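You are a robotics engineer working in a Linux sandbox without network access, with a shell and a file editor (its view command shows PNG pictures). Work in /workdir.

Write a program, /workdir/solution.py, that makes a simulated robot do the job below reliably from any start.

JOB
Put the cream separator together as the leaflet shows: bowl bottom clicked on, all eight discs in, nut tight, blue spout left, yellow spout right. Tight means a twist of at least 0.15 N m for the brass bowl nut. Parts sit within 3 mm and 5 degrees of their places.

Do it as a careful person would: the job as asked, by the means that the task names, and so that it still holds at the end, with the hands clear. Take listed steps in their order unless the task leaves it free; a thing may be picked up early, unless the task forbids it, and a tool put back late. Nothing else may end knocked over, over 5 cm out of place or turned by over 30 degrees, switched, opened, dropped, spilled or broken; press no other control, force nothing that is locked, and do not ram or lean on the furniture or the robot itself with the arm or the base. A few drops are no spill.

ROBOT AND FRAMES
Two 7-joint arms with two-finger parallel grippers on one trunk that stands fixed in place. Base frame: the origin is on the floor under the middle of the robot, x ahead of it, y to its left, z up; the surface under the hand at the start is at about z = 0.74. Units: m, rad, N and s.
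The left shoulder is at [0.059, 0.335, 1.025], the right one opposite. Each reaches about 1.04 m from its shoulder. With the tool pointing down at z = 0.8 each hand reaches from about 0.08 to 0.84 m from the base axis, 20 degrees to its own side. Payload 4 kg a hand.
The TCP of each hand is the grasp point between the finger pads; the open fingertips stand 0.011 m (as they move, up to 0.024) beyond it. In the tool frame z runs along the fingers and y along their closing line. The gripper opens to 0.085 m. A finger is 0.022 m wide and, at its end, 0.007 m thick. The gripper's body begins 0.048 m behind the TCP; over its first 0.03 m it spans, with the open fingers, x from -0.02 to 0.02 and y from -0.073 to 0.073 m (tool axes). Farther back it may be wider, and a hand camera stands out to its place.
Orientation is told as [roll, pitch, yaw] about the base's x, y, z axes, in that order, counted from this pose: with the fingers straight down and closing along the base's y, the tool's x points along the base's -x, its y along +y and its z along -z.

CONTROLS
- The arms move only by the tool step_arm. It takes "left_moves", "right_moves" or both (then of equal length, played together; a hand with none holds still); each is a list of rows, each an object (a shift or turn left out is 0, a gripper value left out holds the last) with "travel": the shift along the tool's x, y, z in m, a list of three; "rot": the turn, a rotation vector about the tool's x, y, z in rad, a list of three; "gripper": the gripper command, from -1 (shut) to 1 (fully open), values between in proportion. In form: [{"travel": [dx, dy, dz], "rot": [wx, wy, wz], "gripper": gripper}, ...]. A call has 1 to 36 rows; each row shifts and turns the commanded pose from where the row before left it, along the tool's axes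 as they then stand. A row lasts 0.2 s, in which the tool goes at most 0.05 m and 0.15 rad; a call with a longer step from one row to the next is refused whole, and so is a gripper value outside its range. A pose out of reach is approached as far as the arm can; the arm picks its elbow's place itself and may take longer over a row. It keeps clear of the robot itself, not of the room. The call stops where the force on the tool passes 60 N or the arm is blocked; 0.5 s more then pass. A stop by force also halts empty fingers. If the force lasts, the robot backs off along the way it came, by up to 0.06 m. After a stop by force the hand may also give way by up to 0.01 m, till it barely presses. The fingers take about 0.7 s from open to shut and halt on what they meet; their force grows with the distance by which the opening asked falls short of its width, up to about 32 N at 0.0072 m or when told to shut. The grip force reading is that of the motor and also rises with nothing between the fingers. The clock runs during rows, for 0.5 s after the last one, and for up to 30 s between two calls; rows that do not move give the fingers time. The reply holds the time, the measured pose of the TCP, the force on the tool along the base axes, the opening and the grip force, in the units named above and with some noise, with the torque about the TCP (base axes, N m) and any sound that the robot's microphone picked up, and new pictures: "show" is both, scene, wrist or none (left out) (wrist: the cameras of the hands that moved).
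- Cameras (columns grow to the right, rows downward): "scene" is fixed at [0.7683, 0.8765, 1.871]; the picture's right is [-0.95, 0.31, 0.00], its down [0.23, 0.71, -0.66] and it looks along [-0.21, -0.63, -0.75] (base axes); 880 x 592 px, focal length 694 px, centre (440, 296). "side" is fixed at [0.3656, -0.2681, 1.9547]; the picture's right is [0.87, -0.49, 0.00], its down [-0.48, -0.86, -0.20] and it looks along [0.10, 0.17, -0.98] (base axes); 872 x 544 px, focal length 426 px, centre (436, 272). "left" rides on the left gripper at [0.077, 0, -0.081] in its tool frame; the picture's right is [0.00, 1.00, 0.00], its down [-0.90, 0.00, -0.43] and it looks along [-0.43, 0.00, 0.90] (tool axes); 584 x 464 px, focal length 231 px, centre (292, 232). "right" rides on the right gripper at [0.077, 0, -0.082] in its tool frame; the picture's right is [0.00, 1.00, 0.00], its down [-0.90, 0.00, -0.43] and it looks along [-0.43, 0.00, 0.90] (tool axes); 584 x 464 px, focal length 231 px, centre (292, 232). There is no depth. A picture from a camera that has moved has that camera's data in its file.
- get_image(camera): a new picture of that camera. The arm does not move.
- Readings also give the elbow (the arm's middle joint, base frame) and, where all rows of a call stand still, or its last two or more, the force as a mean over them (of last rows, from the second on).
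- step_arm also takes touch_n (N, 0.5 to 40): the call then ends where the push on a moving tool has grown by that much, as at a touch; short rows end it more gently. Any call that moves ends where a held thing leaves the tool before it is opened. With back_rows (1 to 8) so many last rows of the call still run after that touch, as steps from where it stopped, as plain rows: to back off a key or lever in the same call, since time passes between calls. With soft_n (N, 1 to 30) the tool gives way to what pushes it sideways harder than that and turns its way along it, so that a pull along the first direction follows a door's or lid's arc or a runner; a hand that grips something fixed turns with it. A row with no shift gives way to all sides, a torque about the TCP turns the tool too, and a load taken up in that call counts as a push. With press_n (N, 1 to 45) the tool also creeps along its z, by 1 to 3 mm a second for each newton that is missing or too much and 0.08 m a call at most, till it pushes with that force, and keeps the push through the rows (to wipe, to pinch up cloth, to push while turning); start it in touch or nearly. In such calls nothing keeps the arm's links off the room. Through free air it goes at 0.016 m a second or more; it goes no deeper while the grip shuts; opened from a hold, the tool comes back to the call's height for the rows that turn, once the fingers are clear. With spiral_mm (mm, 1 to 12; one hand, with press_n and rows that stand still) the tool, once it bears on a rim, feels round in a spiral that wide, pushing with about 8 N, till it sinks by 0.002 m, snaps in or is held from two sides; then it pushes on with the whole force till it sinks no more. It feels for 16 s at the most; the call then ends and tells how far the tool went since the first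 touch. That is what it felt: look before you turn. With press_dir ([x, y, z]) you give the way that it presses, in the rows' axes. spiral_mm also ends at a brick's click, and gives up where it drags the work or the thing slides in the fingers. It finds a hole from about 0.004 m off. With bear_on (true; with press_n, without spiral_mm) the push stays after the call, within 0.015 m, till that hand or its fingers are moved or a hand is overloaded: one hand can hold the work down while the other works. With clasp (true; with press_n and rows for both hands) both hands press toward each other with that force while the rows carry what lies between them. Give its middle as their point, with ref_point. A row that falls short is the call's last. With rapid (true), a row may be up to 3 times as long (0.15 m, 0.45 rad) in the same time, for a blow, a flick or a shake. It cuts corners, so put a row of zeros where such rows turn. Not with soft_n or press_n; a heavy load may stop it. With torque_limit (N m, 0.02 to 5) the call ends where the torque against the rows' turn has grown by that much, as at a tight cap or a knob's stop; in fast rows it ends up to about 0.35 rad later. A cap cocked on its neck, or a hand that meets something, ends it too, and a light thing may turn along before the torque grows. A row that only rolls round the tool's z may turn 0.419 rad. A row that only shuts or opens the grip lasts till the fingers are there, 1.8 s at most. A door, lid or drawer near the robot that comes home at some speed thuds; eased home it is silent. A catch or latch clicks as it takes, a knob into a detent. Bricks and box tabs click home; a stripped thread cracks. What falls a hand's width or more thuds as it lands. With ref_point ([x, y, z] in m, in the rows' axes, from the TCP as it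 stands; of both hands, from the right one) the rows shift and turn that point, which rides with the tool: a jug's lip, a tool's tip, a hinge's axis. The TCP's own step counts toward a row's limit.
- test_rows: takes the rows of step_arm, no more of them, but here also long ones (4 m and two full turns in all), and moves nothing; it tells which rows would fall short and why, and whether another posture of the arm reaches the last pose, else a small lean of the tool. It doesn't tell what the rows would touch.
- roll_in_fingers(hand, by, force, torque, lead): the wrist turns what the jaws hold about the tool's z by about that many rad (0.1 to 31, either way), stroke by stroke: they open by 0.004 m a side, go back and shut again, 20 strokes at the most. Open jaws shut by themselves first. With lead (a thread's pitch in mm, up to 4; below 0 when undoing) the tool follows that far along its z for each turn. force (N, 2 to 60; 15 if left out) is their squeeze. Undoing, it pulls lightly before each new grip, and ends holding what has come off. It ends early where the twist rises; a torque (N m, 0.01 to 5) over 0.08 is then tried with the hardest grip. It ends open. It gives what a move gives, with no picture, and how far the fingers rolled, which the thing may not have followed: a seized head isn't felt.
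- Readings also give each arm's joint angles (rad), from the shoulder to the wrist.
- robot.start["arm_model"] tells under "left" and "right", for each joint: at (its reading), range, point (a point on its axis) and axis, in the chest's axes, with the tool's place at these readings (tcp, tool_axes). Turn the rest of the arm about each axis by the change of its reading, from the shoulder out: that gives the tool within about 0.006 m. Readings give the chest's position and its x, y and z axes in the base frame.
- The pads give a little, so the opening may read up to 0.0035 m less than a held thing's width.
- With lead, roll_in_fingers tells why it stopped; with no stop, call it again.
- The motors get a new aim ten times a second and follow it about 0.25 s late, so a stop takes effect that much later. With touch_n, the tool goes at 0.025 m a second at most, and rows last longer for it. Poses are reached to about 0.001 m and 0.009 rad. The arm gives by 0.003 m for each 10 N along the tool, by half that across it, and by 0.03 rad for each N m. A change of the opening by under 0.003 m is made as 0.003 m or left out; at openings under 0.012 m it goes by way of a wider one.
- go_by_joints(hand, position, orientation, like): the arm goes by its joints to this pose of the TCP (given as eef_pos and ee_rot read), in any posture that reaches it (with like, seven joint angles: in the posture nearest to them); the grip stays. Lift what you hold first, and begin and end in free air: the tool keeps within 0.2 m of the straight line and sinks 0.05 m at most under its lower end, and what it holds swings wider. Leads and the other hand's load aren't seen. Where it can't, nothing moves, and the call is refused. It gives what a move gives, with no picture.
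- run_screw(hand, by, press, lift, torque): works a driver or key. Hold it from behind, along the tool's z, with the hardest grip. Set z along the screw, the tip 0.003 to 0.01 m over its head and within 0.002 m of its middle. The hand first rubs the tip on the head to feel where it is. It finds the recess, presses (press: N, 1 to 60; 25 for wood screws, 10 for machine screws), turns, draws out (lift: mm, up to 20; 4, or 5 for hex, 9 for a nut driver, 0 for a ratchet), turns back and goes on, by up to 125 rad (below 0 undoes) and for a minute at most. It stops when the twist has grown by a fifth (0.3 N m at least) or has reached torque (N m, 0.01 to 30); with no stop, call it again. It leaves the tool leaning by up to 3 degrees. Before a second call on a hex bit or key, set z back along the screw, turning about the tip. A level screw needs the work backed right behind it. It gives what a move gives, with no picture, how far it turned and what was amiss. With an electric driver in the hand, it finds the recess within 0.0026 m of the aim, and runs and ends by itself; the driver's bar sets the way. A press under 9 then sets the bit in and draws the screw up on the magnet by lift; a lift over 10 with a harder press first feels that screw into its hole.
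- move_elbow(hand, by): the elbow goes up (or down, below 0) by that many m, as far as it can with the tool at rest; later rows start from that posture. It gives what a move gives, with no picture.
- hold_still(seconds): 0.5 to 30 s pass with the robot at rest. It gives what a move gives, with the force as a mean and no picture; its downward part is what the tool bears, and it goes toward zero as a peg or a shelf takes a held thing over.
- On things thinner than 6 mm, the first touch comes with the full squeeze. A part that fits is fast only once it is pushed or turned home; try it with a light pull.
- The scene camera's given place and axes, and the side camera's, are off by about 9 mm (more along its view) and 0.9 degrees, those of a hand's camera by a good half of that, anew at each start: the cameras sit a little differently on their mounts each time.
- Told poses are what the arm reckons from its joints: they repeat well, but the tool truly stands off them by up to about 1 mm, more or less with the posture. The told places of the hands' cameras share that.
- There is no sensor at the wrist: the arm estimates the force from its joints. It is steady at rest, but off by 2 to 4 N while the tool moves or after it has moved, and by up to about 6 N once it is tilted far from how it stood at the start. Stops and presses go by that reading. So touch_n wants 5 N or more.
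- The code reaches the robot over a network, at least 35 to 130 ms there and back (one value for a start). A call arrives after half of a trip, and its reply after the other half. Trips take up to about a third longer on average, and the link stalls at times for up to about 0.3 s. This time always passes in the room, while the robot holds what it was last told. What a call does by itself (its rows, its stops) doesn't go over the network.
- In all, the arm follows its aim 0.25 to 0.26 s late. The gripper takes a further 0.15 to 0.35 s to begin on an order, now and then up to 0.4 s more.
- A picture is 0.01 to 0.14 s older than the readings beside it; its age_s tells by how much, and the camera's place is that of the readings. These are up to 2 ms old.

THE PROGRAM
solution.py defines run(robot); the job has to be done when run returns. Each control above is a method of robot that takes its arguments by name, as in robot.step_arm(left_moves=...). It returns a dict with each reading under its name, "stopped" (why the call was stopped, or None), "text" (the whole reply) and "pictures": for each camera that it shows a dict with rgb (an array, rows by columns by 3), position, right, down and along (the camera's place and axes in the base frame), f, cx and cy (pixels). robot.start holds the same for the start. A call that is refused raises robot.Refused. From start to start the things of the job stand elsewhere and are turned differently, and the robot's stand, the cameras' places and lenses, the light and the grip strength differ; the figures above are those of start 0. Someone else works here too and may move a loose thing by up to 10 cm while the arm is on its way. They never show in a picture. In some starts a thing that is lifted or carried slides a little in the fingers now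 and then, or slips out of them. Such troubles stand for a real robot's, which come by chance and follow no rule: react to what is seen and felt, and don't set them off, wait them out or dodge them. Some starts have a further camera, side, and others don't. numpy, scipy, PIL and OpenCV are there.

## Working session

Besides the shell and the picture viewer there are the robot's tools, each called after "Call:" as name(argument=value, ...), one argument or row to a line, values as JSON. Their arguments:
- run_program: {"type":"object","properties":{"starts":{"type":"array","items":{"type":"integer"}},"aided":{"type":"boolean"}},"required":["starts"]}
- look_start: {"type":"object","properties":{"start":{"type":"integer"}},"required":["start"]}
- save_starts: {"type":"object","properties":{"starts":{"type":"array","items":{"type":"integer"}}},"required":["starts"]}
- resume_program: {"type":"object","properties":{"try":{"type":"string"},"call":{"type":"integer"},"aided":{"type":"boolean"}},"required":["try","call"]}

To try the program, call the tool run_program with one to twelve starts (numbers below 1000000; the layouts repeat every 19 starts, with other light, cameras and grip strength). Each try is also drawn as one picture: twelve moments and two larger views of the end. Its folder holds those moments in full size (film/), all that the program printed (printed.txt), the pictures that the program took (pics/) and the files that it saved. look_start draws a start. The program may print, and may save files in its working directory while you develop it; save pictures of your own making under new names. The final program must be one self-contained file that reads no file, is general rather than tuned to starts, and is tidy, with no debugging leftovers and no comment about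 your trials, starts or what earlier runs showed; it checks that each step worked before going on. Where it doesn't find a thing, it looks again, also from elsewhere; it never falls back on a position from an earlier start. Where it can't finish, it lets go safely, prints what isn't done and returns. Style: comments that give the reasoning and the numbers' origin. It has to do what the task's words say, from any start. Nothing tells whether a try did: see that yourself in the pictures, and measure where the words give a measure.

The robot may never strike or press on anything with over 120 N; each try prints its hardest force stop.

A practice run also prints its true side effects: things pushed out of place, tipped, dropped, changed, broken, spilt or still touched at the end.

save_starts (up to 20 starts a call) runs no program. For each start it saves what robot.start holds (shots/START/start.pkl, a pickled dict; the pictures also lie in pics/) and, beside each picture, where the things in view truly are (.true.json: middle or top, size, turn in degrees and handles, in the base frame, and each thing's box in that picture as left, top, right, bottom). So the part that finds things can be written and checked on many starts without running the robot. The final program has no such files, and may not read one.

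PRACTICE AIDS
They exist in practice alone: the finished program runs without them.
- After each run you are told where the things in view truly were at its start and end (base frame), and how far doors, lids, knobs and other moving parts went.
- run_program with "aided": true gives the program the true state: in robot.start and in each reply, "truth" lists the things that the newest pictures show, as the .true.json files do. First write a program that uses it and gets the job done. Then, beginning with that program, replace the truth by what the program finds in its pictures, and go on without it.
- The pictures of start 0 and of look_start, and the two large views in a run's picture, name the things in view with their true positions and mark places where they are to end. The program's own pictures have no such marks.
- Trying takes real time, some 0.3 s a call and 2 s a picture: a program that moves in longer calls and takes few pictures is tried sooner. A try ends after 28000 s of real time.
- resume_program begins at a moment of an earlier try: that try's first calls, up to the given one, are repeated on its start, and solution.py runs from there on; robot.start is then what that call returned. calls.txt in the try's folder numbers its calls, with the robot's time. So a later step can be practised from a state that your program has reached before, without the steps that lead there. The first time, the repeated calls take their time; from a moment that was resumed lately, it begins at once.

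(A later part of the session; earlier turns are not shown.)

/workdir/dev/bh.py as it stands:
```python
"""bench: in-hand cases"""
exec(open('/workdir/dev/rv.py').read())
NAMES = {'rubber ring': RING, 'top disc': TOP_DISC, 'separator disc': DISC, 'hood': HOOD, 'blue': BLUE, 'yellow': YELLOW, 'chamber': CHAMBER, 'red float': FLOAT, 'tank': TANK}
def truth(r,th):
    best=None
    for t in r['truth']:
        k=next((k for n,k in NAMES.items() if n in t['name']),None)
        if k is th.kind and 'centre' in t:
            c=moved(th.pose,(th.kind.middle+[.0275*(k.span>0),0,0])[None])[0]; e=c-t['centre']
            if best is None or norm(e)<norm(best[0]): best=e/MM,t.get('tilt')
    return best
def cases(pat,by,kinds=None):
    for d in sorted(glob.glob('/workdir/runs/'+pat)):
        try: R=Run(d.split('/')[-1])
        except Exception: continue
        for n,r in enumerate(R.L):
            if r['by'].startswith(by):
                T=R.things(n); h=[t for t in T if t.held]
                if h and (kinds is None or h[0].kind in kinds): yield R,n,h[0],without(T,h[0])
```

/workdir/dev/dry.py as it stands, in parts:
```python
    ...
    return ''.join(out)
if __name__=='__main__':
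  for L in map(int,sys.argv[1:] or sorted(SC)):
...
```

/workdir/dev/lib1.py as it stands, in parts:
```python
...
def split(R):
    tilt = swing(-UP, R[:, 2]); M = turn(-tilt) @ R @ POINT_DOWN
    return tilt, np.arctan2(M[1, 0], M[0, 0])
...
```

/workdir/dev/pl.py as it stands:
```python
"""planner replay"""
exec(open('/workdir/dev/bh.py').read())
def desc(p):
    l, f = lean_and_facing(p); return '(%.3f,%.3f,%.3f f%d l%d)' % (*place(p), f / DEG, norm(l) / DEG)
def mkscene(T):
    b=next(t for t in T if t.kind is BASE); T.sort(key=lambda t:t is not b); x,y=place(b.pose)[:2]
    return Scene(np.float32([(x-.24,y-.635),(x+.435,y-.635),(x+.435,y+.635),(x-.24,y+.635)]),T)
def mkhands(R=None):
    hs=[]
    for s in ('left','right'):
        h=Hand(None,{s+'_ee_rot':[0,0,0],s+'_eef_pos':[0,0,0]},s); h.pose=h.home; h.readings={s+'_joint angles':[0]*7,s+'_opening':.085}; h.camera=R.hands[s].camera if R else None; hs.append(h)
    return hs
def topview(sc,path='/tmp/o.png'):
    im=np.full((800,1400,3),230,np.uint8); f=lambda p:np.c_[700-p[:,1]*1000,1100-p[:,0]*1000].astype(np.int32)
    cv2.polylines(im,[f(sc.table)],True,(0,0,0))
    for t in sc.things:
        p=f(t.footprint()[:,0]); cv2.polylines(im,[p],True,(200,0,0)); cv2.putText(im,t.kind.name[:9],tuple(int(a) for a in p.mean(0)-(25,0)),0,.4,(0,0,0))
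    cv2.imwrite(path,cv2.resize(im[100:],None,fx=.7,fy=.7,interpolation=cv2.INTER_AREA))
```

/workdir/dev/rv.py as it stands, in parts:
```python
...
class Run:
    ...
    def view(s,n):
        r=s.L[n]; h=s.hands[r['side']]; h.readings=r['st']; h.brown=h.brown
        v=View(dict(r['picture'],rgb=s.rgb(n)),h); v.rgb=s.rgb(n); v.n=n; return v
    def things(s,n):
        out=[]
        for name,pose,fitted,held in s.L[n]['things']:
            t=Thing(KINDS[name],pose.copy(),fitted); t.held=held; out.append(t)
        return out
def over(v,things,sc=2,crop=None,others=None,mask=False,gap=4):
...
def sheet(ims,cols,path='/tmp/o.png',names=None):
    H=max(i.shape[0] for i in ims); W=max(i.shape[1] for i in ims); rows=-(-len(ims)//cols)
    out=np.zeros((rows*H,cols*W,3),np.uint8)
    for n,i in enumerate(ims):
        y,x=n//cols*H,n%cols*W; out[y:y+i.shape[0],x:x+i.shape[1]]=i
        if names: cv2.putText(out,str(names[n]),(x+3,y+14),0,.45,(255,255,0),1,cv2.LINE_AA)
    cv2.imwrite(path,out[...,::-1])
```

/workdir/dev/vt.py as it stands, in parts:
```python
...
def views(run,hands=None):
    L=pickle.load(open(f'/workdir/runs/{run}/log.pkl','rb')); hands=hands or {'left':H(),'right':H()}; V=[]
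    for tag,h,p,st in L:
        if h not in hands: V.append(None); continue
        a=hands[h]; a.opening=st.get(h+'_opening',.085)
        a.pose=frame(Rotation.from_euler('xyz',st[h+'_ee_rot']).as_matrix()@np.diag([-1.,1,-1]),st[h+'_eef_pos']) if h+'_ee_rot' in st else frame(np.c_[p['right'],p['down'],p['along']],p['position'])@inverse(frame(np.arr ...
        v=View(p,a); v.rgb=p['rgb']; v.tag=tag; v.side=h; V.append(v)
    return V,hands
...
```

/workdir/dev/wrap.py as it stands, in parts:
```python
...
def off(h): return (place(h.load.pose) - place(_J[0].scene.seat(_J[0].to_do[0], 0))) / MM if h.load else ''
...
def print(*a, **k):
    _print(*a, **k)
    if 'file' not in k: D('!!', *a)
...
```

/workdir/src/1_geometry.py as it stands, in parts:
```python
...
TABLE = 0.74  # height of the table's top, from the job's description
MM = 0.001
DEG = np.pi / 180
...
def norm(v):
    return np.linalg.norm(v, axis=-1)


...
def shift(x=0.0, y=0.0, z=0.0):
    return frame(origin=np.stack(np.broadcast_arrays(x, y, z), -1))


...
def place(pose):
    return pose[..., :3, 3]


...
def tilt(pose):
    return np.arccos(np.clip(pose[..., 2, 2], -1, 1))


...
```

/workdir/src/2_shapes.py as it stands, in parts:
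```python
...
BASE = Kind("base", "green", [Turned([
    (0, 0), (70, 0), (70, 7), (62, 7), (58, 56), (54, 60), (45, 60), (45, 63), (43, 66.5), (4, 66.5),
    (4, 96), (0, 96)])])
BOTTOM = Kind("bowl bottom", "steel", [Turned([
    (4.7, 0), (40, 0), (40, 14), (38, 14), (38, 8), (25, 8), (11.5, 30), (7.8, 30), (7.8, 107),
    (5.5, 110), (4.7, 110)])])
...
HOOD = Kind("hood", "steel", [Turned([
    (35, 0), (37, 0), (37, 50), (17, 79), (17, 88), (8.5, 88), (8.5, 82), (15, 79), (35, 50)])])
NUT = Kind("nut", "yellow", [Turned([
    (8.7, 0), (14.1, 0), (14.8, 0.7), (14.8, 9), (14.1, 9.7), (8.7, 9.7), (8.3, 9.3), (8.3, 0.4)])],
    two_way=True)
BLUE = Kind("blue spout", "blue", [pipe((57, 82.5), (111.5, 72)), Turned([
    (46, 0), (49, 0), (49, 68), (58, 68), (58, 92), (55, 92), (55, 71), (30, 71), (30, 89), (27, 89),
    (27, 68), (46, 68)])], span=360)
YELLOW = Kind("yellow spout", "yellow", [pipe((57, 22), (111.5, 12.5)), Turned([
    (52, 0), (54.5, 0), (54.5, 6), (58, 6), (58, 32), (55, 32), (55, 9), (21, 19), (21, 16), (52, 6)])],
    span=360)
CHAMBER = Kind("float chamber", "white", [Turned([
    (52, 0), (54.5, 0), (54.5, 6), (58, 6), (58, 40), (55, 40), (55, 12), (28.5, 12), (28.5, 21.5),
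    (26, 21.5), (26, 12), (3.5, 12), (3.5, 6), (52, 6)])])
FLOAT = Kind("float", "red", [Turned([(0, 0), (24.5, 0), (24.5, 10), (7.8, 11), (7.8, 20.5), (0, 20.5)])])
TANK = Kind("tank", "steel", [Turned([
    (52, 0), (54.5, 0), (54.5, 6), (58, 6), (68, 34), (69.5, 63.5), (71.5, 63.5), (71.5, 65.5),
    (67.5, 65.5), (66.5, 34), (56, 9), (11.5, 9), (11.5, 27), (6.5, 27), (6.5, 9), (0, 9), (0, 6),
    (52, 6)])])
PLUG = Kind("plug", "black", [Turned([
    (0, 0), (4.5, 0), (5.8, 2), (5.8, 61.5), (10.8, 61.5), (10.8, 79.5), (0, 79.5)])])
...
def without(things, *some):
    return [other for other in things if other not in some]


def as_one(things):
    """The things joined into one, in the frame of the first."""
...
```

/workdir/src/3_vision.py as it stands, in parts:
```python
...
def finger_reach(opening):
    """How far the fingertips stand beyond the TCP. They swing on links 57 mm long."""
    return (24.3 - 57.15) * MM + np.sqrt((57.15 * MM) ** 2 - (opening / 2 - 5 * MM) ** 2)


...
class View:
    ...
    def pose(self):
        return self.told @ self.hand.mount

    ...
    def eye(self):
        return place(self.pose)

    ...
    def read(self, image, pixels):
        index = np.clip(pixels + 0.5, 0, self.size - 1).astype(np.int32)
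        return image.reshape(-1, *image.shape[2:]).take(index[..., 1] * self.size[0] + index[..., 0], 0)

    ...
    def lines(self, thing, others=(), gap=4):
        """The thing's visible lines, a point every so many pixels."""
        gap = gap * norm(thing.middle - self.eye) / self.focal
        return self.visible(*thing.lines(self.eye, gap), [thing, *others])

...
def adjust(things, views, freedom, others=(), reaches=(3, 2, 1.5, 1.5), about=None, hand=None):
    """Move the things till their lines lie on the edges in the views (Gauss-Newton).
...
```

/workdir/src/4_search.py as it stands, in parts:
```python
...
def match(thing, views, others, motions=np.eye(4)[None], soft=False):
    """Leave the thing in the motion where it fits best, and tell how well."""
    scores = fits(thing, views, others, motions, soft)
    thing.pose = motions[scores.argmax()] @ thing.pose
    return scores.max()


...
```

```bash
cd /workdir; grep -n -i "float\|plug" runs/024_start53/dev.txt | cut -c1-170 | head; tail -22 runs/024_start53/dev.txt | cut -c1-170; cat > /tmp/t1.py <<'E'
exec(open('/workdir/dev/pl.py').read())
R=Run('024_start53')
last=None
for n,r in enumerate(R.L):
    p=[t for t in r['things'] if t[0]=='plug']
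    s=(place(p[0][1])*1000).round().tolist() if p else None
    tr=[(t['name'],t.get('centre'),t.get('tilt')) for t in r['truth'] if 'plug' in t['name']]
    if (s,tr)!=last: print(n,r['by'],s,tr)
    last=s,tr
print(len(R.L))
E
python3 /tmp/t1.py
```

```text
208:[1266|3309] FLOAT CHAMBER right c0.2 (0.708,-0.132,0.788 f-45 l0) (0.539,-0.088,0.960 f0 l0) seat
218:[1308|3392] FLOAT right c0.1 (0.522,-0.208,0.777 f29 l0) (0.538,-0.031,0.961 f15 l0) seat
219:[1313|3398] !! float: not where it was: plug
221:[1389|3510] FLOAT right c0.1 (0.522,-0.209,0.777 f29 l0) (0.538,-0.031,0.961 f15 l0) seat
244:[1667|3976] !! Gave up: the plug isn't to be found. Not done: plug
[1405|3534]   fingers 0.53 v175 err [-0.3 -0.9 -0.2] tilt 1.3/1 op 15.7 chg [0.4 0.3 0.1] 1.2
[1405|3536]   held right c0.1 (0.522,-0.209,0.812 f29 l0) (0.538,-0.031,0.961 f29 l1) seat
[1410|3547]   fingers 0.55 v176 err [ 0.4 -1.1 -0.3] tilt 0.2/1 op 15.7 chg [0.  0.1 0.1] 0.1
[1410|3547]   host 0.84 moved [-0.1 -0.2] at [538.3 -31.4]
[1419|3566]   lower  [  0.1  -0.1 184.8] [ 1.  -0.5  4. ]
[1419|3568]   fingers 0.59 v177 err [ 1.4 -0.6  0.3] tilt 0.6/1 op 15.7 chg [ 1.4 -0.1  0.2] 0.7
[1424|3589]   check1 0.75 v178 off [ 1.2 -0.8  1.8] tilt 2.4  seat err [-0.7  0.6 -0.3] tilt 0.0/0
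[1428|3595]   check2 0.81 v179 off [ 1.2 -0.8  2.3] tilt 1.2  seat err [-0.7  0.6 -0.3] tilt 0.0/0
[1428|3596] TANK right c0.0 (0.688,-0.397,0.809 f-15 l4) (0.538,-0.101,1.015 f0 l4) seat
[1434|3604]   inspect v180 0.71 err [-1.1 -0.8 -0.3] tilt 0.0/0 
[1448|3626]   fingers 0.84 v182 err [-0.4 -0.8 -0.4] tilt 0.8/1 op 3.2 chg [-0.   0.4 -0.4] 0.9
[1448|3628]   held right c0.0 (0.690,-0.397,0.844 f-15 l4) (0.538,-0.100,1.016 f0 l3) seat
[1456|3644]   fingers 0.76 v183 err [-0.2 -0.9 -1. ] tilt 0.5/1 op 3.2 chg [ 0.   0.1 -0.1] 0.1
[1456|3644]   host 0.83 moved [ 0.4 -0.8] at [538.7 -32.2]
[1464|3664]   lower  [ -0.1   0.3 205. ] [ 0.9 -0.7  0.6]
[1464|3667]   fingers 0.79 v184 err [-0.5 -1.1 -0.4] tilt 0.2/0 op 3.2 chg [-0.   0.  -0.1] 0.1
[1470|3687]   check1 0.73 v185 off [-0.3 -0.3 -0.9] tilt 0.3  seat err [-0.3 -1.2 -0.2] tilt 0.0/0
[1474|3692]   check2 0.77 v186 off [-0.1 -0.2 -0.9] tilt 0.2  seat err [-0.3 -1.2 -0.2] tilt 0.0/0
[1544|3798]   FOUND [('disc', array([538.7, -32.2, 854. ]), 0, False)]
[1606|3893]   FOUND [('disc', array([538.7, -32.2, 854. ]), 0, False)]
[1667|3976]   FOUND [('disc', array([538.7, -32.2, 854. ]), 0, False)]
[1667|3976] !! Gave up: the plug isn't to be found. Not done: plug
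0 survey<assemble None []
14 look_at<look_round [518.0, -106.0, 740.0] []
164 look_at<search None []
214
```

```bash
cd /workdir; cat > /tmp/t1.py <<'E'
exec(open('/workdir/dev/pl.py').read())
R=Run('024_start53')
p=next(t for t in R.things(163) if t.kind is PLUG); print(p.pose, p.propped)
ims=[];names=[]
for n in (8,11,12,13,163,164,165,166):
    v=R.view(n); ims.append(cv2.resize(over(v,[p],1),None,fx=.75,fy=.75)); names.append(n)
sheet(ims,3,names=names)
E
python3 /tmp/t1.py
```

```text
[[ 1.   0.   0.   0.5]
 [-0.   1.   0.  -0.1]
 [-0.  -0.   1.   0.7]
 [ 0.   0.   0.   1. ]] False
```

View /tmp/o.png

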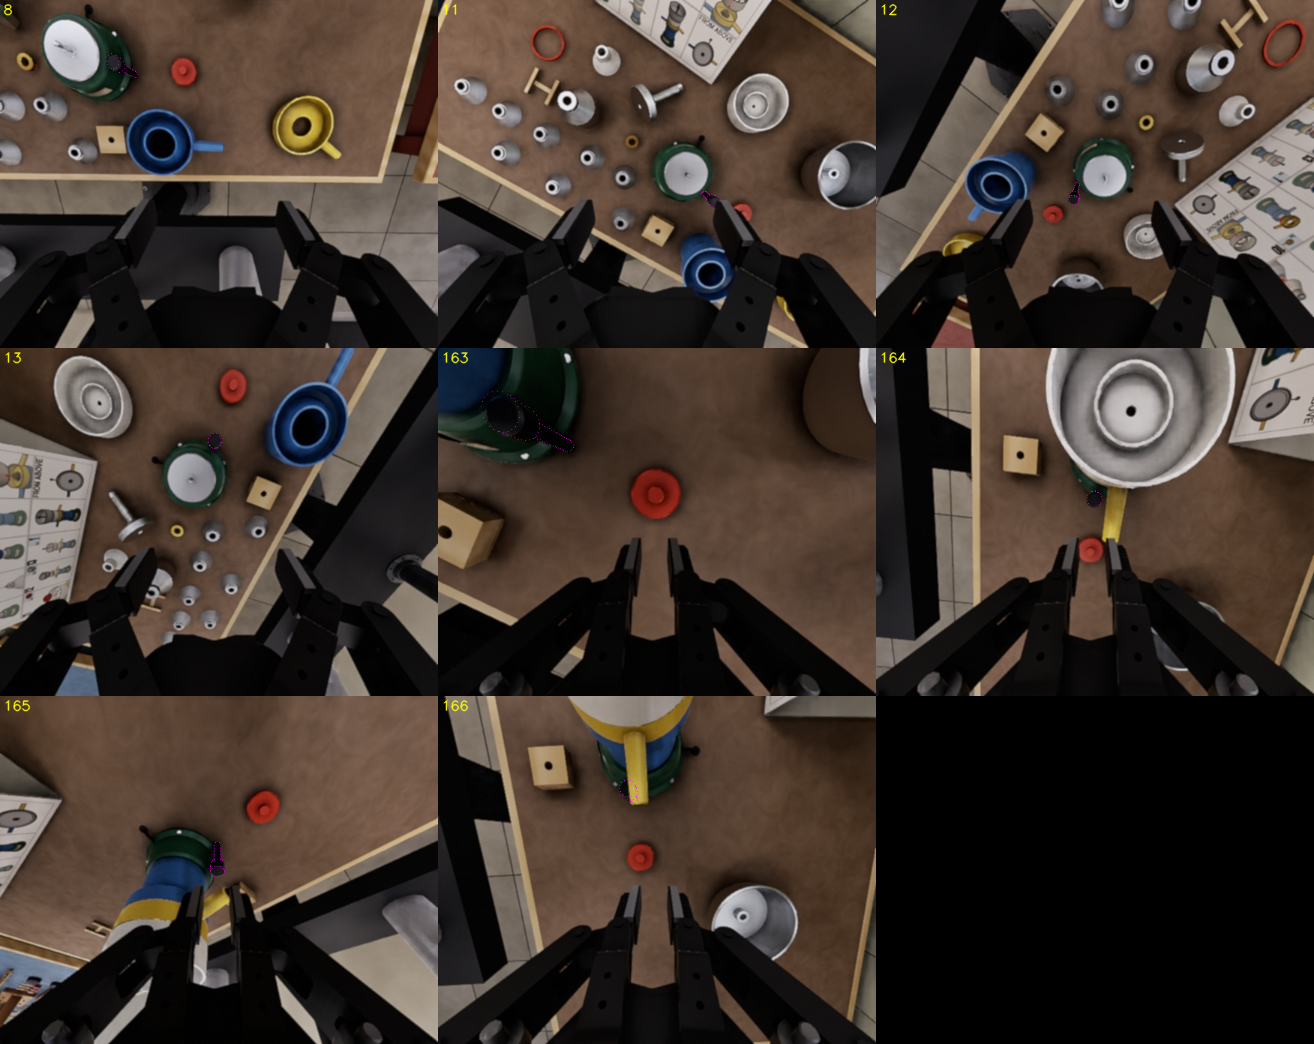

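```bash
cd /workdir; cat dev/ed.py; cat dev/bh.py | head -40; cat > /tmp/t2.py <<'E'
exec(open('/workdir/dev/pl.py').read())
import re
NM={'blue':BLUE,'yellow':YELLOW,'chamber':CHAMBER,'red float':FLOAT,'tank':TANK,'plug':PLUG,'hood':HOOD}
def tr_xy(r,kind):
    for t in r['truth']:
        k=next((k for n,k in NM.items() if n in t['name']),None)
        if k is kind and 'centre' in t:
            c=np.array(t['centre'][:2])
            if kind.span:
                a=(t['yaw'] if 'yaw' in t else t['turn'])*DEG+(np.pi if kind is BLUE else 0); c=c-.0275*np.array([np.cos(a),np.sin(a)])
            return c
for run in sys.argv[1:]:
    R=Run(run); ax=None; print(run)
    groups=[]
    for n,r in enumerate(R.L):
        T=r['things']; f=[t[0] for t in T if t[2]]
        if 'nut' in f and 'blue spout' not in f and tr_xy(r,HOOD) is not None: ax=tr_xy(r,HOOD)
        if r['by'].startswith('look_at') and 'blue spout' in f and not any(t[3] for t in T) and R.L[n-1]['by'].startswith('insert'): groups.append((n,len(f)))
    for n,k in groups:
        T=R.things(n); V=[R.view(n),R.view(n+1)]
        out=[]
        base=next(t for t in T if t.kind is BASE); b=replace(base); oth=without(T,base)
        adjust([b],V,[2*MM,2*MM,0,0,0,0],oth,(4,2,1.5,1.5)); fb=match(b,V,oth); nb=[len(v.lines(b,oth)[0]) for v in V]
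        s='  v%d base %.2f %s err %s |'%(n,fb,nb,(place(b.pose)[:2]-ax)*1000)
        for t in T:
            if t.fitted and t.kind in NM.values() and t.kind is not HOOD:
                p=replace(t); oth=without(T,t); adjust([p],V,[2*MM,2*MM,0,0,0,0],oth,(4,2,1.5,1.5)); tr=tr_xy(R.L[n+1],t.kind)
                if tr is not None: s+=' %s true %s see %s'%(t.kind.name[:4],(tr-ax)*1000,(place(p.pose)-place(b.pose))[:2]*1000)
        print(s)
E
python3 - <<'E'
import pickle
f=open('/workdir/runs/024_start57/views.pkl','rb'); r=pickle.load(f)
r=r[-1] if isinstance(r,list) else r
print(r['truth'][:3])
E
python3 /tmp/t2.py 024_start57 024_start56 024_start54 024_start59 024_start53
```

```text
def sub(p, pairs):
    p='/workdir/'+p; s=open(p).read()
    for a,b in pairs:
        assert s.count(a)==1,(p,a[:80],s.count(a))
        s=s.replace(a,b)
    open(p,'w').write(s)
"""bench: in-hand cases"""
exec(open('/workdir/dev/rv.py').read())
NAMES = {'rubber ring': RING, 'top disc': TOP_DISC, 'separator disc': DISC, 'hood': HOOD, 'blue': BLUE, 'yellow': YELLOW, 'chamber': CHAMBER, 'red float': FLOAT, 'tank': TANK}
def truth(r,th):
    best=None
    for t in r['truth']:
        k=next((k for n,k in NAMES.items() if n in t['name']),None)
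        if k is th.kind and 'centre' in t:
            c=moved(th.pose,(th.kind.middle+[.0275*(k.span>0),0,0])[None])[0]; e=c-t['centre']
            if best is None or norm(e)<norm(best[0]): best=e/MM,t.get('tilt')
    return best
def cases(pat,by,kinds=None):
    for d in sorted(glob.glob('/workdir/runs/'+pat)):
        try: R=Run(d.split('/')[-1])
        except Exception: continue
        for n,r in enumerate(R.L):
            if r['by'].startswith(by):
                T=R.things(n); h=[t for t in T if t.held]
                if h and (kinds is None or h[0].kind in kinds): yield R,n,h[0],without(T,h[0])
[{'name': 'red rubber ring', 'centre': [0.638, -0.13, 0.817], 'size': [0.074, 0.074, 0.005], 'yaw': -110.0, 'tilt': 0, 'foot_top_z': [0.815, 0.82]}, {'name': 'separator disc', 'centre': [0.638, -0.13, 0.836], 'size': [0.063, 0.061, 0.026], 'yaw': 112.0, 'tilt': 0, 'foot_top_z': [0.823, 0.849]}, {'name': 'separator disc', 'centre': [0.638, -0.131, 0.848], 'size': [0.063, 0.061, 0.026], 'yaw': 173.0, 'tilt': 0, 'foot_top_z': [0.835, 0.861]}]
024_start57
  v129 base 0.21 [100, 115] err [-2.2 -1.3] | blue true [ 1.  -0.5] see [2.8 0.5]
  v136 base -0.06 [3, 3] err [ 0.8 -1.1] | yell true [ 2.5 -2.5] see [ 0.8 -1.2] blue true [ 2.5 -1.5] see [-0.4 -0.8]
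  v143 base 0.10 [1, 38] err [ 1.1 -3.7] | yell true [ 2.5 -2.5] see [-0.5  1.5] blue true [ 2.5 -1.5] see [-0.5  0.9] floa true [ 2. -2.] see [0.9 1.7]
  v150 base 0.22 [0, 12] err [-1.8 -2.5] | yell true [ 1.  -2.5] see [-0.5  0.5] blue true [ 1.5 -2.5] see [ 1.2 -0.5] floa true [-1. -2.] see [1.4 0.2] floa true [ 0. -3.] see [ 1.1 -0.6]
  v157 base 0.00 [0, 0] err [-0.7 -2.9] | yell true [ 1.  -2.5] see [-0.  0.] tank true [ 0. -3.] see [ 0.1 -0.5] blue true [ 1.5 -2.5] see [-0.  0.] floa true [-1. -3.] see [-0.  0.] floa true [ 0. -3.] see [-0.  0.]
  v169 base 0.00 [0, 0] err [-0.3 -3.9] | yell true [ 1.  -2.5] see [-0.  0.] tank true [ 0. -4.] see [0.1 0.1] blue true [ 1.5 -2.5] see [-0.  0.] floa true [ 0. -2.] see [-0. -0.] floa true [ 0. -3.] see [-0. -0.]
024_start56
  v132 base -0.04 [3, 4] err [-0.7 -0.4] | blue true [ 0.  -1.5] see [ 0.9 -0.7]
  v139 base 0.17 [27, 3] err [ 1.9 -1.9] | yell true [ 1.  -0.5] see [-1.6  0.6] blue true [ 0.  -1.5] see [0.1 0.1]
  v146 base -0.04 [0, 3] err [-0.  -1.3] | yell true [ 1.  -0.5] see [0.7 0.4] blue true [ 0.  -1.5] see [ 2.4 -0.7] floa true [ 0. -1.] see [-0.2 -0. ]
  v153 base 0.00 [0, 0] err [-0.6 -1.2] | yell true [ 0.5 -1.5] see [1.6 0.6] blue true [ 0.  -1.5] see [ 3.1 -0.3] floa true [ 0. -2.] see [ 0.1 -1.5] floa true [ 0. -3.] see [-0.3 -1.9]
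  v160 base 0.00 [0, 0] err [-0.7 -2.6] | yell true [ 0.5 -1.5] see [0. 0.] blue true [ 0.  -1.5] see [0. 0.] floa true [ 0. -2.] see [0. 0.] tank true [ 0. -2.] see [0.5 0.1] floa true [ 0. -3.] see [0. 0.]
  v168 base 0.00 [0, 0] err [-0.7 -2.6] | yell true [ 0.5 -1.5] see [1.7 1.4] blue true [ 0.  -1.5] see [0. 0.] floa true [ 0. -2.] see [0. 0.] tank true [-1. -2.] see [-0.9 -0.1] floa true [ 0. -3.] see [0. 0.]
024_start54
  v124 base 0.24 [90, 112] err [ 2.6 -1.5] | blue true [ 2.5 -0.5] see [-0.   1.3]
  v131 base 0.25 [8, 85] err [ 2.8 -0.6] | yell true [0.9 1.4] see [-1.9  2.1] blue true [0.5 0.5] see [-1.1  0.8]
  v140 base 0.22 [8, 82] err [1.3 2.1] | yell true [1.5 1.5] see [ 0.  -0.8] blue true [1.5 1.5] see [ 0.3 -0.2]
  v147 base 0.34 [41, 36] err [0.3 0.9] | yell true [2.5 1.5] see [1.5 0.8] floa true [2. 1.] see [1.7 0.3] blue true [1.5 1.5] see [1.6 0.4]
  v154 base 0.13 [3, 3] err [1.9 1. ] | yell true [2.5 1.5] see [-1.2  1. ] floa true [2. 1.] see [0.2 0. ] floa true [2. 1.] see [0.2 0.3] blue true [1.5 1.5] see [0.6 0.1]
  v161 base 0.00 [0, 0] err [1.8 0.8] | yell true [2.5 1.5] see [-0.6  0.4] floa true [3. 1.] see [0. 0.] tank true [2. 2.] see [-0.6  0.6] floa true [2. 1.] see [0. 0.] blue true [1.5 1.5] see [0. 0.]
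  v169 base 0.34 [53, 0] err [-0.2  0.6] | yell true [2.5 1.5] see [1.8 0.1] floa true [3. 1.] see [ 2.2 -0.2] tank true [ 2. -1.] see [ 1.3 -1.2] floa true [2. 1.] see [1.3 0.7] blue true [1.5 1.5] see [1.7 0.5]
024_start59
  v121 base 0.01 [2, 3] err [-0.3  2.1] | blue true [1.  2.5] see [ 1.8 -0.1]
  v128 base -0.04 [2, 2] err [1.6 2. ] | yell true [2.  1.5] see [ 0.1 -0.6] blue true [1.  1.5] see [-0.3 -0.6]
  v135 base -0.08 [0, 1] err [1.4 1.6] | yell true [1.5 1.5] see [-1.9  0.4] floa true [2. 2.] see [ 0.7 -0.3] blue true [1.  1.5] see [-0.  -0.3]
  v143 base 0.39 [162, 32] err [0.2 0.7] | yell true [1.  1.5] see [-0.7  0.7] floa true [-1.  1.] see [-0.8  0.3] blue true [1.  1.5] see [1.  0.8] floa true [-2.  1.] see [-1.1  1.1]
  v150 base 0.46 [0, 131] err [-0.7  1.1] | yell true [0.5 1.5] see [0.6 0.3] floa true [-1.  1.] see [-0.6  1.1] blue true [1.  1.5] see [1.4 0.4] floa true [-2.  1.] see [ 0.7 -0.2] tank true [0. 1.] see [0.7 0.6]
  v157 base 0.00 [0, 0] err [0. 1.] | yell true [0.5 1.5] see [-0.  0.] floa true [-1.  1.] see [-0.  0.] blue true [1.  1.5] see [-0.  0.] floa true [-1.  1.] see [-0.  0.] tank true [0. 2.] see [0.7 0.3]
024_start53
  v147 base 0.43 [107, 129] err [1.5 1. ] | blue true [ 2.  -0.5] see [ 0.1 -0.4]
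  v154 base 0.25 [78, 69] err [-0.5 -3.2] | yell true [1.  0.5] see [1.6 2.3] blue true [ 2.  -0.5] see [1.7 2. ]
  v161 base 0.31 [53, 33] err [-0.6 -1.8] | yell true [2.  0.5] see [1.6 0.5] floa true [1. 0.] see [1.1 0.5] blue true [ 2.  -0.5] see [1.6 0.2]
  v178 base 0.09 [0, 9] err [ 0.2 -1. ] | yell true [2.  0.5] see [0.6 0.4] floa true [ 2. -1.] see [ 1.1 -1.2] floa true [ 1. -2.] see [ 1.1 -1.9] blue true [ 2.  -0.5] see [ 1.  -0.8]
  v185 base 0.00 [0, 0] err [ 0.7 -2.2] | yell true [2.  0.5] see [-0.1  0.8] floa true [ 1. -1.] see [ 0. -0.] tank true [ 1. -1.] see [-0.  -0.1] floa true [ 1. -2.] see [ 0. -0.] blue true [ 1.  -0.5] see [0.2 0.2]
```

```bash
cd /workdir; cat > /tmp/t3.py <<'E'
exec(open('/tmp/t2.py').read().split("for run in sys.argv")[0])
ims=[]
for run in sys.argv[1:]:
    R=Run(run); ax=None; print(run)
    for n,r in enumerate(R.L):
        T=r['things']; f=[t[0] for t in T if t[2]]; held=[t[0] for t in T if t[3]]
        if 'nut' in f and 'blue spout' not in f and tr_xy(r,HOOD) is not None: ax=tr_xy(r,HOOD)
        if 'nut' not in f or 'float chamber' in f+held: continue
        T=R.things(n); part=[t for t in T if t.kind in (BLUE,YELLOW) and (t.fitted or t.held) and norm(place(t.pose)[:2]-ax)<.1]
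        if not part or r['by'].startswith('take'): continue
        part=max(part,key=lambda t:t.pose[2,3]); v=R.view(n)
        if norm(v.eye[:2]-ax)>.2: continue
        hosts=[t for t in T if t.fitted and t.kind in (BASE,BOTTOM,HOOD,NUT)]; hosts.sort(key=lambda t:t.kind is not BASE)
        res=[]
        for hs in (hosts,hosts[1:]):
            host=as_one(hs); oth=without(T,*hs); nb=len(v.lines(host,oth)[0])
            adjust([host],[v],[2*MM,2*MM,0,0,0,0],oth,(4,2,1.5,1.5)); res.append((match(host,[v],oth),nb,place(host.pose)[:2]))
        p=replace(part); oth=without(T,part)
        if part.held:
            pads = v.tool @ shift(z=finger_reach(.003) - 5 * MM)
            adjust([p],[v],[MM, MM, 0.8 * MM, 2 * DEG, 3 * DEG, DEG],oth,(5,3,2,1.5,1.5),pads)
        else: adjust([p],[v],[2*MM,2*MM,0,0,0,0],oth,(4,2,1.5,1.5))
        tr=tr_xy(r,part.kind)
        print('  v%d %-6s %-4s z%.0f tilt %.1f'%(n,r['by'][:6],part.kind.name[:4],(p.pose[2,3]-TABLE)*1000,tilt(p.pose)/DEG),'true',(tr-ax)*1000 if tr is not None else '',*['| %.2f n%d herr %s see %s'%(a,b,(c-ax)*1000,(place(p.pose)[:2]-c)*1000) for a,b,c in res])
        if len(ims)<8: ims.append(over(v,[p,host],1))
sheet([cv2.resize(i,None,fx=.7,fy=.7) for i in ims],4)
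E
python3 /tmp/t3.py 024_start57 024_start56 024_start54 024_start59 024_start53
```

```text
024_start57
  v128 insert blue z59 tilt 0.2 true [ 1.  -0.5] | 0.47 n404 herr [1.1 1.1] see [-0.2 -2.1] | 0.58 n262 herr [0.7 1.1] see [ 0.3 -2.1]
  v129 look_a blue z60 tilt 0.0 true [ 1.  -0.5] | 0.60 n254 herr [ 0.9 -0. ] see [-0.5 -1. ] | 0.70 n178 herr [ 0.8 -0.1] see [-0.4 -0.9]
  v130 look_a blue z60 tilt 0.0 true [ 1.  -0.5] | 0.55 n270 herr [ 1.7 -0.6] see [-0.8  0.1] | 0.67 n177 herr [ 1.5 -0.5] see [-0.7 -0. ]
  v134 aim<in blue z60 tilt 0.0 true [ 1.  -0.5] | 0.71 n177 herr [ 0.7 -1. ] see [ 0.1 -0.1] | 0.74 n269 herr [ 0.8 -1. ] see [ 0.1 -0.1]
  v135 insert yell z145 tilt 0.4 true [1.  0.5] | 0.57 n366 herr [1.1 0.2] see [-0.5 -1.4] | 0.72 n248 herr [1.2 0.5] see [-0.7 -1.7]
  v136 look_a yell z146 tilt 0.0 true [ 2.5 -2.5] | 0.63 n144 herr [-0.1 -1.6] see [ 1.7 -0.9] | 0.66 n176 herr [-0.2 -1.6] see [ 1.9 -0.9]
  v137 look_a yell z146 tilt 0.0 true [ 2.5 -2.5] | 0.61 n145 herr [-0.4  0.3] see [ 2.1 -2.5] | 0.63 n179 herr [-0.4  0.4] see [ 2.  -2.6]
024_start56
  v130 aim<in blue z191 tilt 0.1 true [52.  35.5] | 0.56 n444 herr [-0.7 -0.3] see [53.6 35.9] | 0.55 n236 herr [-0.3  0.2] see [53.2 35.4]
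  v131 insert blue z60 tilt 0.4 true [ 0.  -1.5] | 0.49 n457 herr [-1.3  0.6] see [ 1.9 -1. ] | 0.56 n207 herr [-0.5  0.6] see [ 1.1 -1. ]
  v132 look_a blue z60 tilt 0.0 true [ 0.  -1.5] | 0.59 n165 herr [-0.8  0.9] see [ 1.1 -1.7] | 0.70 n177 herr [-0.1  1.3] see [ 0.3 -2.2]
  v133 look_a blue z60 tilt 0.0 true [ 0.  -1.5] | 0.58 n166 herr [-1.   0.7] see [ 1.1 -1.9] | 0.66 n180 herr [0.1 0.9] see [-0.  -2.1]
  v137 aim<in yell z192 tilt 0.2 true [-2.5 62.5] | 0.33 n53 herr [0.7 0.3] see [-3.  61.8] | 0.38 n60 herr [ 0.3 -0.1] see [-2.6 62.3]
  v138 insert yell z145 tilt 0.3 true [ 1.  -0.5] | 0.44 n369 herr [-0.7 -1.9] see [1.6 1.1] | 0.65 n205 herr [ 0.  -1.4] see [0.9 0.6]
  v139 look_a yell z146 tilt 0.0 true [ 1.  -0.5] | 0.63 n160 herr [-0.4  0.1] see [ 0.7 -1.5] | 0.70 n139 herr [-0.1 -1. ] see [ 0.4 -0.5]
  v140 look_a yell z146 tilt 0.0 true [ 1.  -0.5] | 0.58 n144 herr [-0.3 -1.6] see [0.5 0.3] | 0.65 n158 herr [-0.3 -1.6] see [0.5 0.3]
024_start54
  v123 insert blue z59 tilt 0.6 true [ 2.  -1.5] | 0.51 n441 herr [0.7 0.5] see [ 2.7 -1.2] | 0.60 n260 herr [0.6 0.2] see [ 2.8 -0.8]
  v124 look_a blue z60 tilt 0.0 true [ 2.5 -0.5] | 0.54 n240 herr [0.9 0.5] see [ 1.8 -0.6] | 0.65 n174 herr [1.  0.3] see [ 1.7 -0.4]
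  v125 look_a blue z60 tilt 0.0 true [ 2.5 -0.5] | 0.58 n259 herr [1.3 0.1] see [ 1.  -0.5] | 0.68 n178 herr [1.3 0. ] see [ 1.  -0.4]
  v129 aim<in blue z60 tilt 0.0 true [ 2.5 -0.5] | 0.73 n171 herr [ 1.1 -0.6] see [1.6 0.3] | 0.76 n258 herr [ 1.1 -0.7] see [1.7 0.3]
  v130 insert yell z145 tilt 0.3 true [3.5 0.5] | 0.44 n398 herr [ 2.2 -1. ] see [0.5 1.2] | 0.57 n240 herr [ 1.7 -0.3] see [0.9 0.4]
  v131 look_a yell z146 tilt 0.0 true [0.9 1.4] | 0.63 n148 herr [-0.  -0.7] see [1.  2.3] | 0.60 n183 herr [-0.3  0.1] see [1.3 1.5]
  v132 look_a yell z146 tilt 0.0 true [0.9 1.4] | 0.56 n215 herr [ 2.  -0.9] see [-1.   2.2] | 0.65 n150 herr [ 1.3 -0.1] see [-0.3  1.5]
  v133 look_a yell z146 tilt 0.0 true [0.9 1.4] | 0.57 n204 herr [0.3 0.7] see [0.9 1.1] | 0.62 n150 herr [1.6 0.3] see [-0.3  1.5]
  v134 look_a blue z60 tilt 0.0 true [0.5 0.5] | 0.61 n163 herr [-0.1 -0.5] see [2.  0.4] | 0.61 n187 herr [-0.2 -0.4] see [2.1 0.3]
  v135 look_a blue z60 tilt 0.0 true [0.5 0.5] | 0.58 n201 herr [1.4 0.4] see [0.9 0.6] | 0.65 n151 herr [1.5 0.4] see [0.8 0.6]
  v138 aim<in blue z60 tilt 0.0 true [1.5 0.5] | 0.72 n172 herr [ 1.  -0.3] see [0.5 1.2] | 0.75 n255 herr [ 1.  -0.3] see [0.6 1.1]
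  v139 insert yell z145 tilt 0.2 true [2.5 1.5] | 0.48 n400 herr [ 1.4 -0.4] see [0.  1.7] | 0.59 n238 herr [ 1.3 -0.3] see [0.1 1.6]
  v140 look_a yell z146 tilt 0.0 true [1.5 1.5] | 0.52 n147 herr [-0.4 -0.4] see [1.8 1.5] | 0.56 n180 herr [-0.1 -1.1] see [1.5 2.3]
  v141 look_a yell z146 tilt 0.0 true [1.5 1.5] | 0.60 n215 herr [ 1.4 -0.6] see [-0.4  1.8] | 0.63 n149 herr [ 1.4 -0.4] see [-0.3  1.6]
024_start59
  v120 insert blue z59 tilt 0.2 true [1.  1.5] | 0.42 n462 herr [ 1.3 -0.1] see [-1.   2.2] | 0.57 n263 herr [ 0.3 -1.1] see [-0.1  3.2]
  v121 look_a blue z60 tilt 0.0 true [1.  2.5] | 0.62 n156 herr [0.7 1.8] see [0.8 0.1] | 0.66 n205 herr [-0.9  1.3] see [2.4 0.6]
  v122 look_a blue z60 tilt 0.0 true [1.  2.5] | 0.64 n157 herr [-0.4  1. ] see [1.9 0.9] | 0.66 n206 herr [-0.2  0.8] see [1.8 1.1]
  v126 aim<in blue z60 tilt 0.0 true [1.  2.5] | 0.72 n175 herr [0.5 0.3] see [1.1 1.7] | 0.74 n261 herr [0.4 0.3] see [1.2 1.6]
  v127 insert yell z145 tilt 0.2 true [2.  2.5] | 0.54 n374 herr [0.4 2.1] see [ 1.6 -0.3] | 0.73 n245 herr [0.6 2.1] see [ 1.5 -0.3]
  v128 look_a yell z146 tilt 0.0 true [2.  1.5] | 0.58 n146 herr [0.  1.9] see [ 1.8 -0.5] | 0.64 n178 herr [-0.5 -0.1] see [2.3 1.5]
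  v129 look_a yell z146 tilt 0.0 true [2.  1.5] | 0.58 n145 herr [1.4 1.1] see [0.  0.1] | 0.59 n177 herr [0.6 1.8] see [ 0.8 -0.5]
  v130 look_a yell z146 tilt 0.0 true [2.  1.5] | 0.00 n0 herr [1.6 2. ] see [-0. -0.] | 0.00 n0 herr [1.6 2. ] see [0. 0.]
024_start53
  v146 insert blue z60 tilt 0.3 true [ 1.  -0.5] | 0.48 n367 herr [-0.3  1. ] see [ 1.7 -0.5] | 0.57 n201 herr [-0.   0.8] see [ 1.4 -0.3]
  v147 look_a blue z60 tilt 0.0 true [ 2.  -0.5] | 0.57 n242 herr [0.4 1. ] see [ 1.1 -0.5] | 0.66 n177 herr [0.3 0.8] see [ 1.2 -0.3]
  v148 look_a blue z60 tilt 0.0 true [ 2.  -0.5] | 0.56 n268 herr [0.5 0.6] see [1.1 0.1] | 0.63 n172 herr [0.3 0.4] see [1.3 0.3]
  v152 aim<in blue z60 tilt 0.0 true [ 2.  -0.5] | 0.70 n174 herr [-0.7 -1.5] see [ 1.5 -0.1] | 0.75 n254 herr [-0.7 -1.5] see [ 1.5 -0.1]
  v153 insert yell z145 tilt 0.5 true [2.  0.5] | 0.44 n403 herr [ 0.4 -1.3] see [0.6 0.4] | 0.56 n239 herr [ 0.5 -1.5] see [0.5 0.6]
  v154 look_a yell z146 tilt 0.0 true [1.  0.5] | 0.51 n220 herr [ 0.1 -1. ] see [1.2 0.1] | 0.60 n149 herr [ 0.2 -0.8] see [ 1.1 -0.1]
  v155 look_a yell z146 tilt 0.0 true [1.  0.5] | 0.51 n206 herr [-0.6 -0.9] see [ 1.5 -0.1] | 0.61 n148 herr [ 0.3 -0.7] see [ 0.6 -0.3]
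```

View /tmp/o.png

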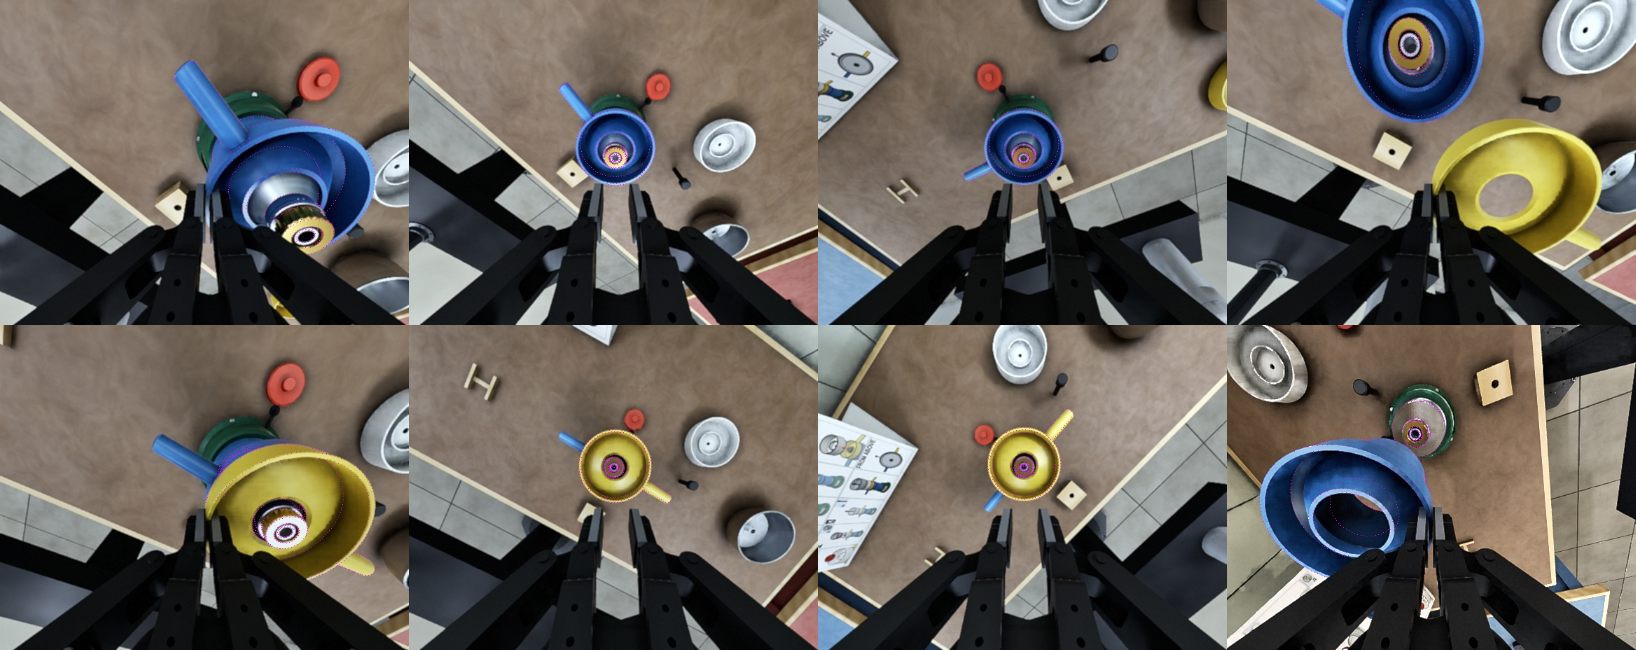

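```bash
cd /workdir; cat > dev/off.py <<'E'
"""true offsets of the upper parts from the bowl's axis: off.py run..."""
exec(open('/workdir/dev/pl.py').read())
NM={'blue':BLUE,'yellow':YELLOW,'chamber':CHAMBER,'red float':FLOAT,'tank':TANK,'plug':PLUG,'hood':HOOD}
def tr_xy(r,kind):
    for t in r['truth']:
        k=next((k for n,k in NM.items() if n in t['name']),None)
        if k is kind and 'centre' in t:
            c=np.array(t['centre'][:2])
            if kind.span:
                a=t['yaw']*DEG+(np.pi if kind is BLUE else 0); c=c-.0275*np.array([np.cos(a),np.sin(a)])
            return c
def true_axis(R):
    b=next(place(t[1])[:2] for r in R.L for t in r['things'] if t[0]=='base')
    S={(t['name'],round(t['centre'][2],3)):t['centre'][:2] for r in R.L if any(x[0]=='hood' and x[2] for x in r['things']) or sum(x[2] for x in r['things'])>11 for t in r['truth'] if 'centre' in t and any(k in t['name'] for k in ('disc','ring','hood')) and norm(b-t['centre'][:2])<.005 and t['centre'][2]<.89}
    return np.mean(list(S.values()),0),len(S),np.std(list(S.values()),0)
if __name__=='__main__':
  for g in sys.argv[1:]:
    for d in sorted(glob.glob('/workdir/runs/'+g)):
        try: R=Run(d.split('/')[-1]); ax,n,sd=true_axis(R)
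        except Exception as e: continue
        if not n: continue
        s=''
        for k in (BLUE,YELLOW,CHAMBER,FLOAT,TANK,PLUG):
            seen=[tr_xy(r,k) for r in R.L if tr_xy(r,k) is not None and any(x[0]==k.name and x[2] for x in r['things'])]
            if seen: s+=' %s %s>%s'%(k.name[-7:].split()[0][:4],(seen[0]-ax)*1000,(seen[-1]-ax)*1000)
        print(d.split('/')[-1][4:],s.replace('  ',' '))
E
python3 dev/off.py '024*' '023*' '022*'; sed -i 's/^exec(open.*$/exec(open("\/workdir\/dev\/off.py").read().split("if __name__")[0])/; s/^        if .nut. in f and .blue spout. not in f.*$/        ax=true_axis(R)[0] if ax is None else ax/' /tmp/t3.py;  python3 /tmp/t3.py 024_start57 024_start56 024_start54 024_start59 024_start53 | grep -v "aim<\|insert" | cut -c1-200 | awk -F'|' '{print $1 $3}'
```

```text
start49  e [ 1.9 -0.4]>[ 1.9 -0.4]
start53  e [ 1.5 -0.3]>[ 0.5 -0.3] w [0.5 0.7]>[1.5 0.7] cham [0.5 0.2]>[ 0.5 -0.8] floa [ 0.5 -1.8]>[ 0.5 -1.8] tank [ 0.5 -0.8]>[ 0.5 -0.8]
start54  e [ 1.4 -0.4]>[0.4 1.6] w [-0.2 1.6]>[1.4 1.6] cham [0.9 1.1]>[1.9 1.1] floa [0.9 1.1]>[0.9 1.1] tank [0.9 2.1]>[ 0.9 -0.9]
start56  e [-0.2 -1.3]>[-0.2 -1.3] w [ 0.7 -0.3]>[ 0.2 -1.3] cham [-0.3 -0.8]>[-0.3 -1.8] floa [-0.3 -2.8]>[-0.3 -2.8] tank [-0.3 -1.8]>[-1.3 -1.8]
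start57  e [-0.1 -0.2]>[ 0.4 -2.2] w [ 1.4 -2.2]>[-0.1 -2.2] cham [ 0.9 -1.7]>[-1.1 -2.7] floa [-2.1 -1.7]>[-1.1 -1.7] tank [-1.1 -2.7]>[-1.1 -3.7]
start59  e [0.6 2.1]>[0.6 1.1] w [1.5 1.1]>[0.1 1.1] cham [1.6 1.6]>[-1.4 0.6] floa [-2.4 0.6]>[-1.4 0.6] tank [-0.4 0.6]>[-0.4 1.6]
start39  e [0.9 0.6]>[1.4 0.6] w [1.3 1.6]>[1.4 1.6] cham [1.9 2.1]>[-0.1 1.1] floa [1.9 2.1]>[-0.1 1.1] tank [1.9 1.1]>[-1.1 0.1]
start47 
start39 
start41  e [ 1.7 -1.2]>[ 1.7 -1.2] w [1.7 0.8]>[1.7 0.8] cham [2.2 1.3]>[2.2 0.3] floa [2.2 0.3]>[2.2 0.3] tank [2.2 0.3]>[1.2 0.3]
start43  e [-0.2 1.8]>[-1.6 -0.2] w [-1.6 -1.2]>[-1.6 -0.2] cham [-2.2 -0.7]>[-0.2 -0.7] floa [-3.2 0.3]>[-1.2 0.3] tank [-0.2 -0.7]>[-1.2 0.3]
start44  e [0.9 0.6]>[1.4 0.6] w [0. 0.6]>[-0.5 -0.5] cham [0.9 0.1]>[-1.1 -0.9] floa [-0.1 0.1]>[-2.1 -0.9] tank [ 2.9 -1.9]>[-0.1 -1.9]
start45  e [1.1 0.4]>[1.1 0.4] w [3.1 0.4]>[3.1 0.4] cham [ 2.1 -0.1]>[ 2.1 -0.1]
start46  e [-0.2 1. ]>[-1.2 -1. ] w [1.3 4. ]>[-0.2 1. ] cham [0.8 2.5]>[-1.2 -2.5] floa [-3.2 0.5]>[-1.2 -2.5] tank [-1.2 -2.5]>[-0.2 -5.5]
024_start57
  v129 look_a blue z60 tilt 0.0 true [-0.1 -0.2]  0.70 n178 herr [-0.3  0.2] see [-0.4 -0.9]
  v130 look_a blue z60 tilt 0.0 true [-0.1 -0.2]  0.67 n177 herr [ 0.5 -0.3] see [-0.7 -0. ]
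  v136 look_a yell z146 tilt 0.0 true [ 1.4 -2.2]  0.66 n176 herr [-1.3 -1.3] see [ 1.9 -0.9]
  v137 look_a yell z146 tilt 0.0 true [ 1.4 -2.2]  0.63 n179 herr [-1.5  0.7] see [ 2.  -2.6]
024_start56
  v132 look_a blue z60 tilt 0.0 true [-0.2 -1.3]  0.70 n177 herr [-0.4  1.5] see [ 0.3 -2.2]
  v133 look_a blue z60 tilt 0.0 true [-0.2 -1.3]  0.66 n180 herr [-0.2  1.1] see [-0.  -2.1]
  v139 look_a yell z146 tilt 0.0 true [ 0.7 -0.3]  0.70 n139 herr [-0.4 -0.7] see [ 0.4 -0.5]
  v140 look_a yell z146 tilt 0.0 true [ 0.7 -0.3]  0.65 n158 herr [-0.6 -1.3] see [0.5 0.3]
024_start54
  v124 look_a blue z60 tilt 0.0 true [ 1.4 -0.4]  0.65 n174 herr [-0.1  0.4] see [ 1.7 -0.4]
  v125 look_a blue z60 tilt 0.0 true [ 1.4 -0.4]  0.68 n178 herr [0.2 0.2] see [ 1.  -0.4]
  v131 look_a yell z146 tilt 0.0 true [-0.2  1.6]  0.60 n183 herr [-1.5  0.2] see [1.3 1.5]
  v132 look_a yell z146 tilt 0.0 true [-0.2  1.6]  0.65 n150 herr [0.2 0. ] see [-0.3  1.5]
  v133 look_a yell z146 tilt 0.0 true [-0.2  1.6]  0.62 n150 herr [0.5 0.4] see [-0.3  1.5]
  v134 look_a blue z60 tilt 0.0 true [-0.6  0.6]  0.61 n187 herr [-1.3 -0.3] see [2.1 0.3]
  v135 look_a blue z60 tilt 0.0 true [-0.6  0.6]  0.65 n151 herr [0.3 0.5] see [0.8 0.6]
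  v140 look_a yell z146 tilt 0.0 true [0.4 1.6]  0.56 n180 herr [-1.2 -1. ] see [1.5 2.3]
  v141 look_a yell z146 tilt 0.0 true [0.4 1.6]  0.63 n149 herr [ 0.2 -0.2] see [-0.3  1.6]
024_start59
  v121 look_a blue z60 tilt 0.0 true [0.6 2.1]  0.66 n205 herr [-1.4  0.9] see [2.4 0.6]
  v122 look_a blue z60 tilt 0.0 true [0.6 2.1]  0.66 n206 herr [-0.7  0.3] see [1.8 1.1]
  v128 look_a yell z146 tilt 0.0 true [1.5 1.1]  0.64 n178 herr [-0.9 -0.6] see [2.3 1.5]
  v129 look_a yell z146 tilt 0.0 true [1.5 1.1]  0.59 n177 herr [0.2 1.3] see [ 0.8 -0.5]
  v130 look_a yell z146 tilt 0.0 true [1.5 1.1]  0.00 n0 herr [1.1 1.6] see [0. 0.]
024_start53
  v147 look_a blue z60 tilt 0.0 true [ 1.5 -0.3]  0.66 n177 herr [-0.2  0.9] see [ 1.2 -0.3]
  v148 look_a blue z60 tilt 0.0 true [ 1.5 -0.3]  0.63 n172 herr [-0.1  0.6] see [1.3 0.3]
  v154 look_a yell z146 tilt 0.0 true [0.5 0.7]  0.60 n149 herr [-0.3 -0.6] see [ 1.1 -0.1]
  v155 look_a yell z146 tilt 0.0 true [0.5 0.7]  0.61 n148 herr [-0.1 -0.5] see [ 0.6 -0.3]
numpy/_core/fromnumeric.py:3860: RuntimeWarning: Mean of empty slice.
  return _methods._mean(a, axis=axis, dtype=dtype,
numpy/_core/_methods.py:144: RuntimeWarning: invalid value encountered in scalar divide
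  ret = ret.dtype.type(ret / rcount)
numpy/_core/_methods.py:222: RuntimeWarning: Degrees of freedom <= 0 for slice
  ret = _var(a, axis=axis, dtype=dtype, out=out, ddof=ddof,
numpy/_core/_methods.py:180: RuntimeWarning: invalid value encountered in divide
  arrmean = um.true_divide(arrmean, div, out=arrmean,
numpy/_core/_methods.py:214: RuntimeWarning: invalid value encountered in scalar divide
  ret = ret.dtype.type(ret / rcount)
```

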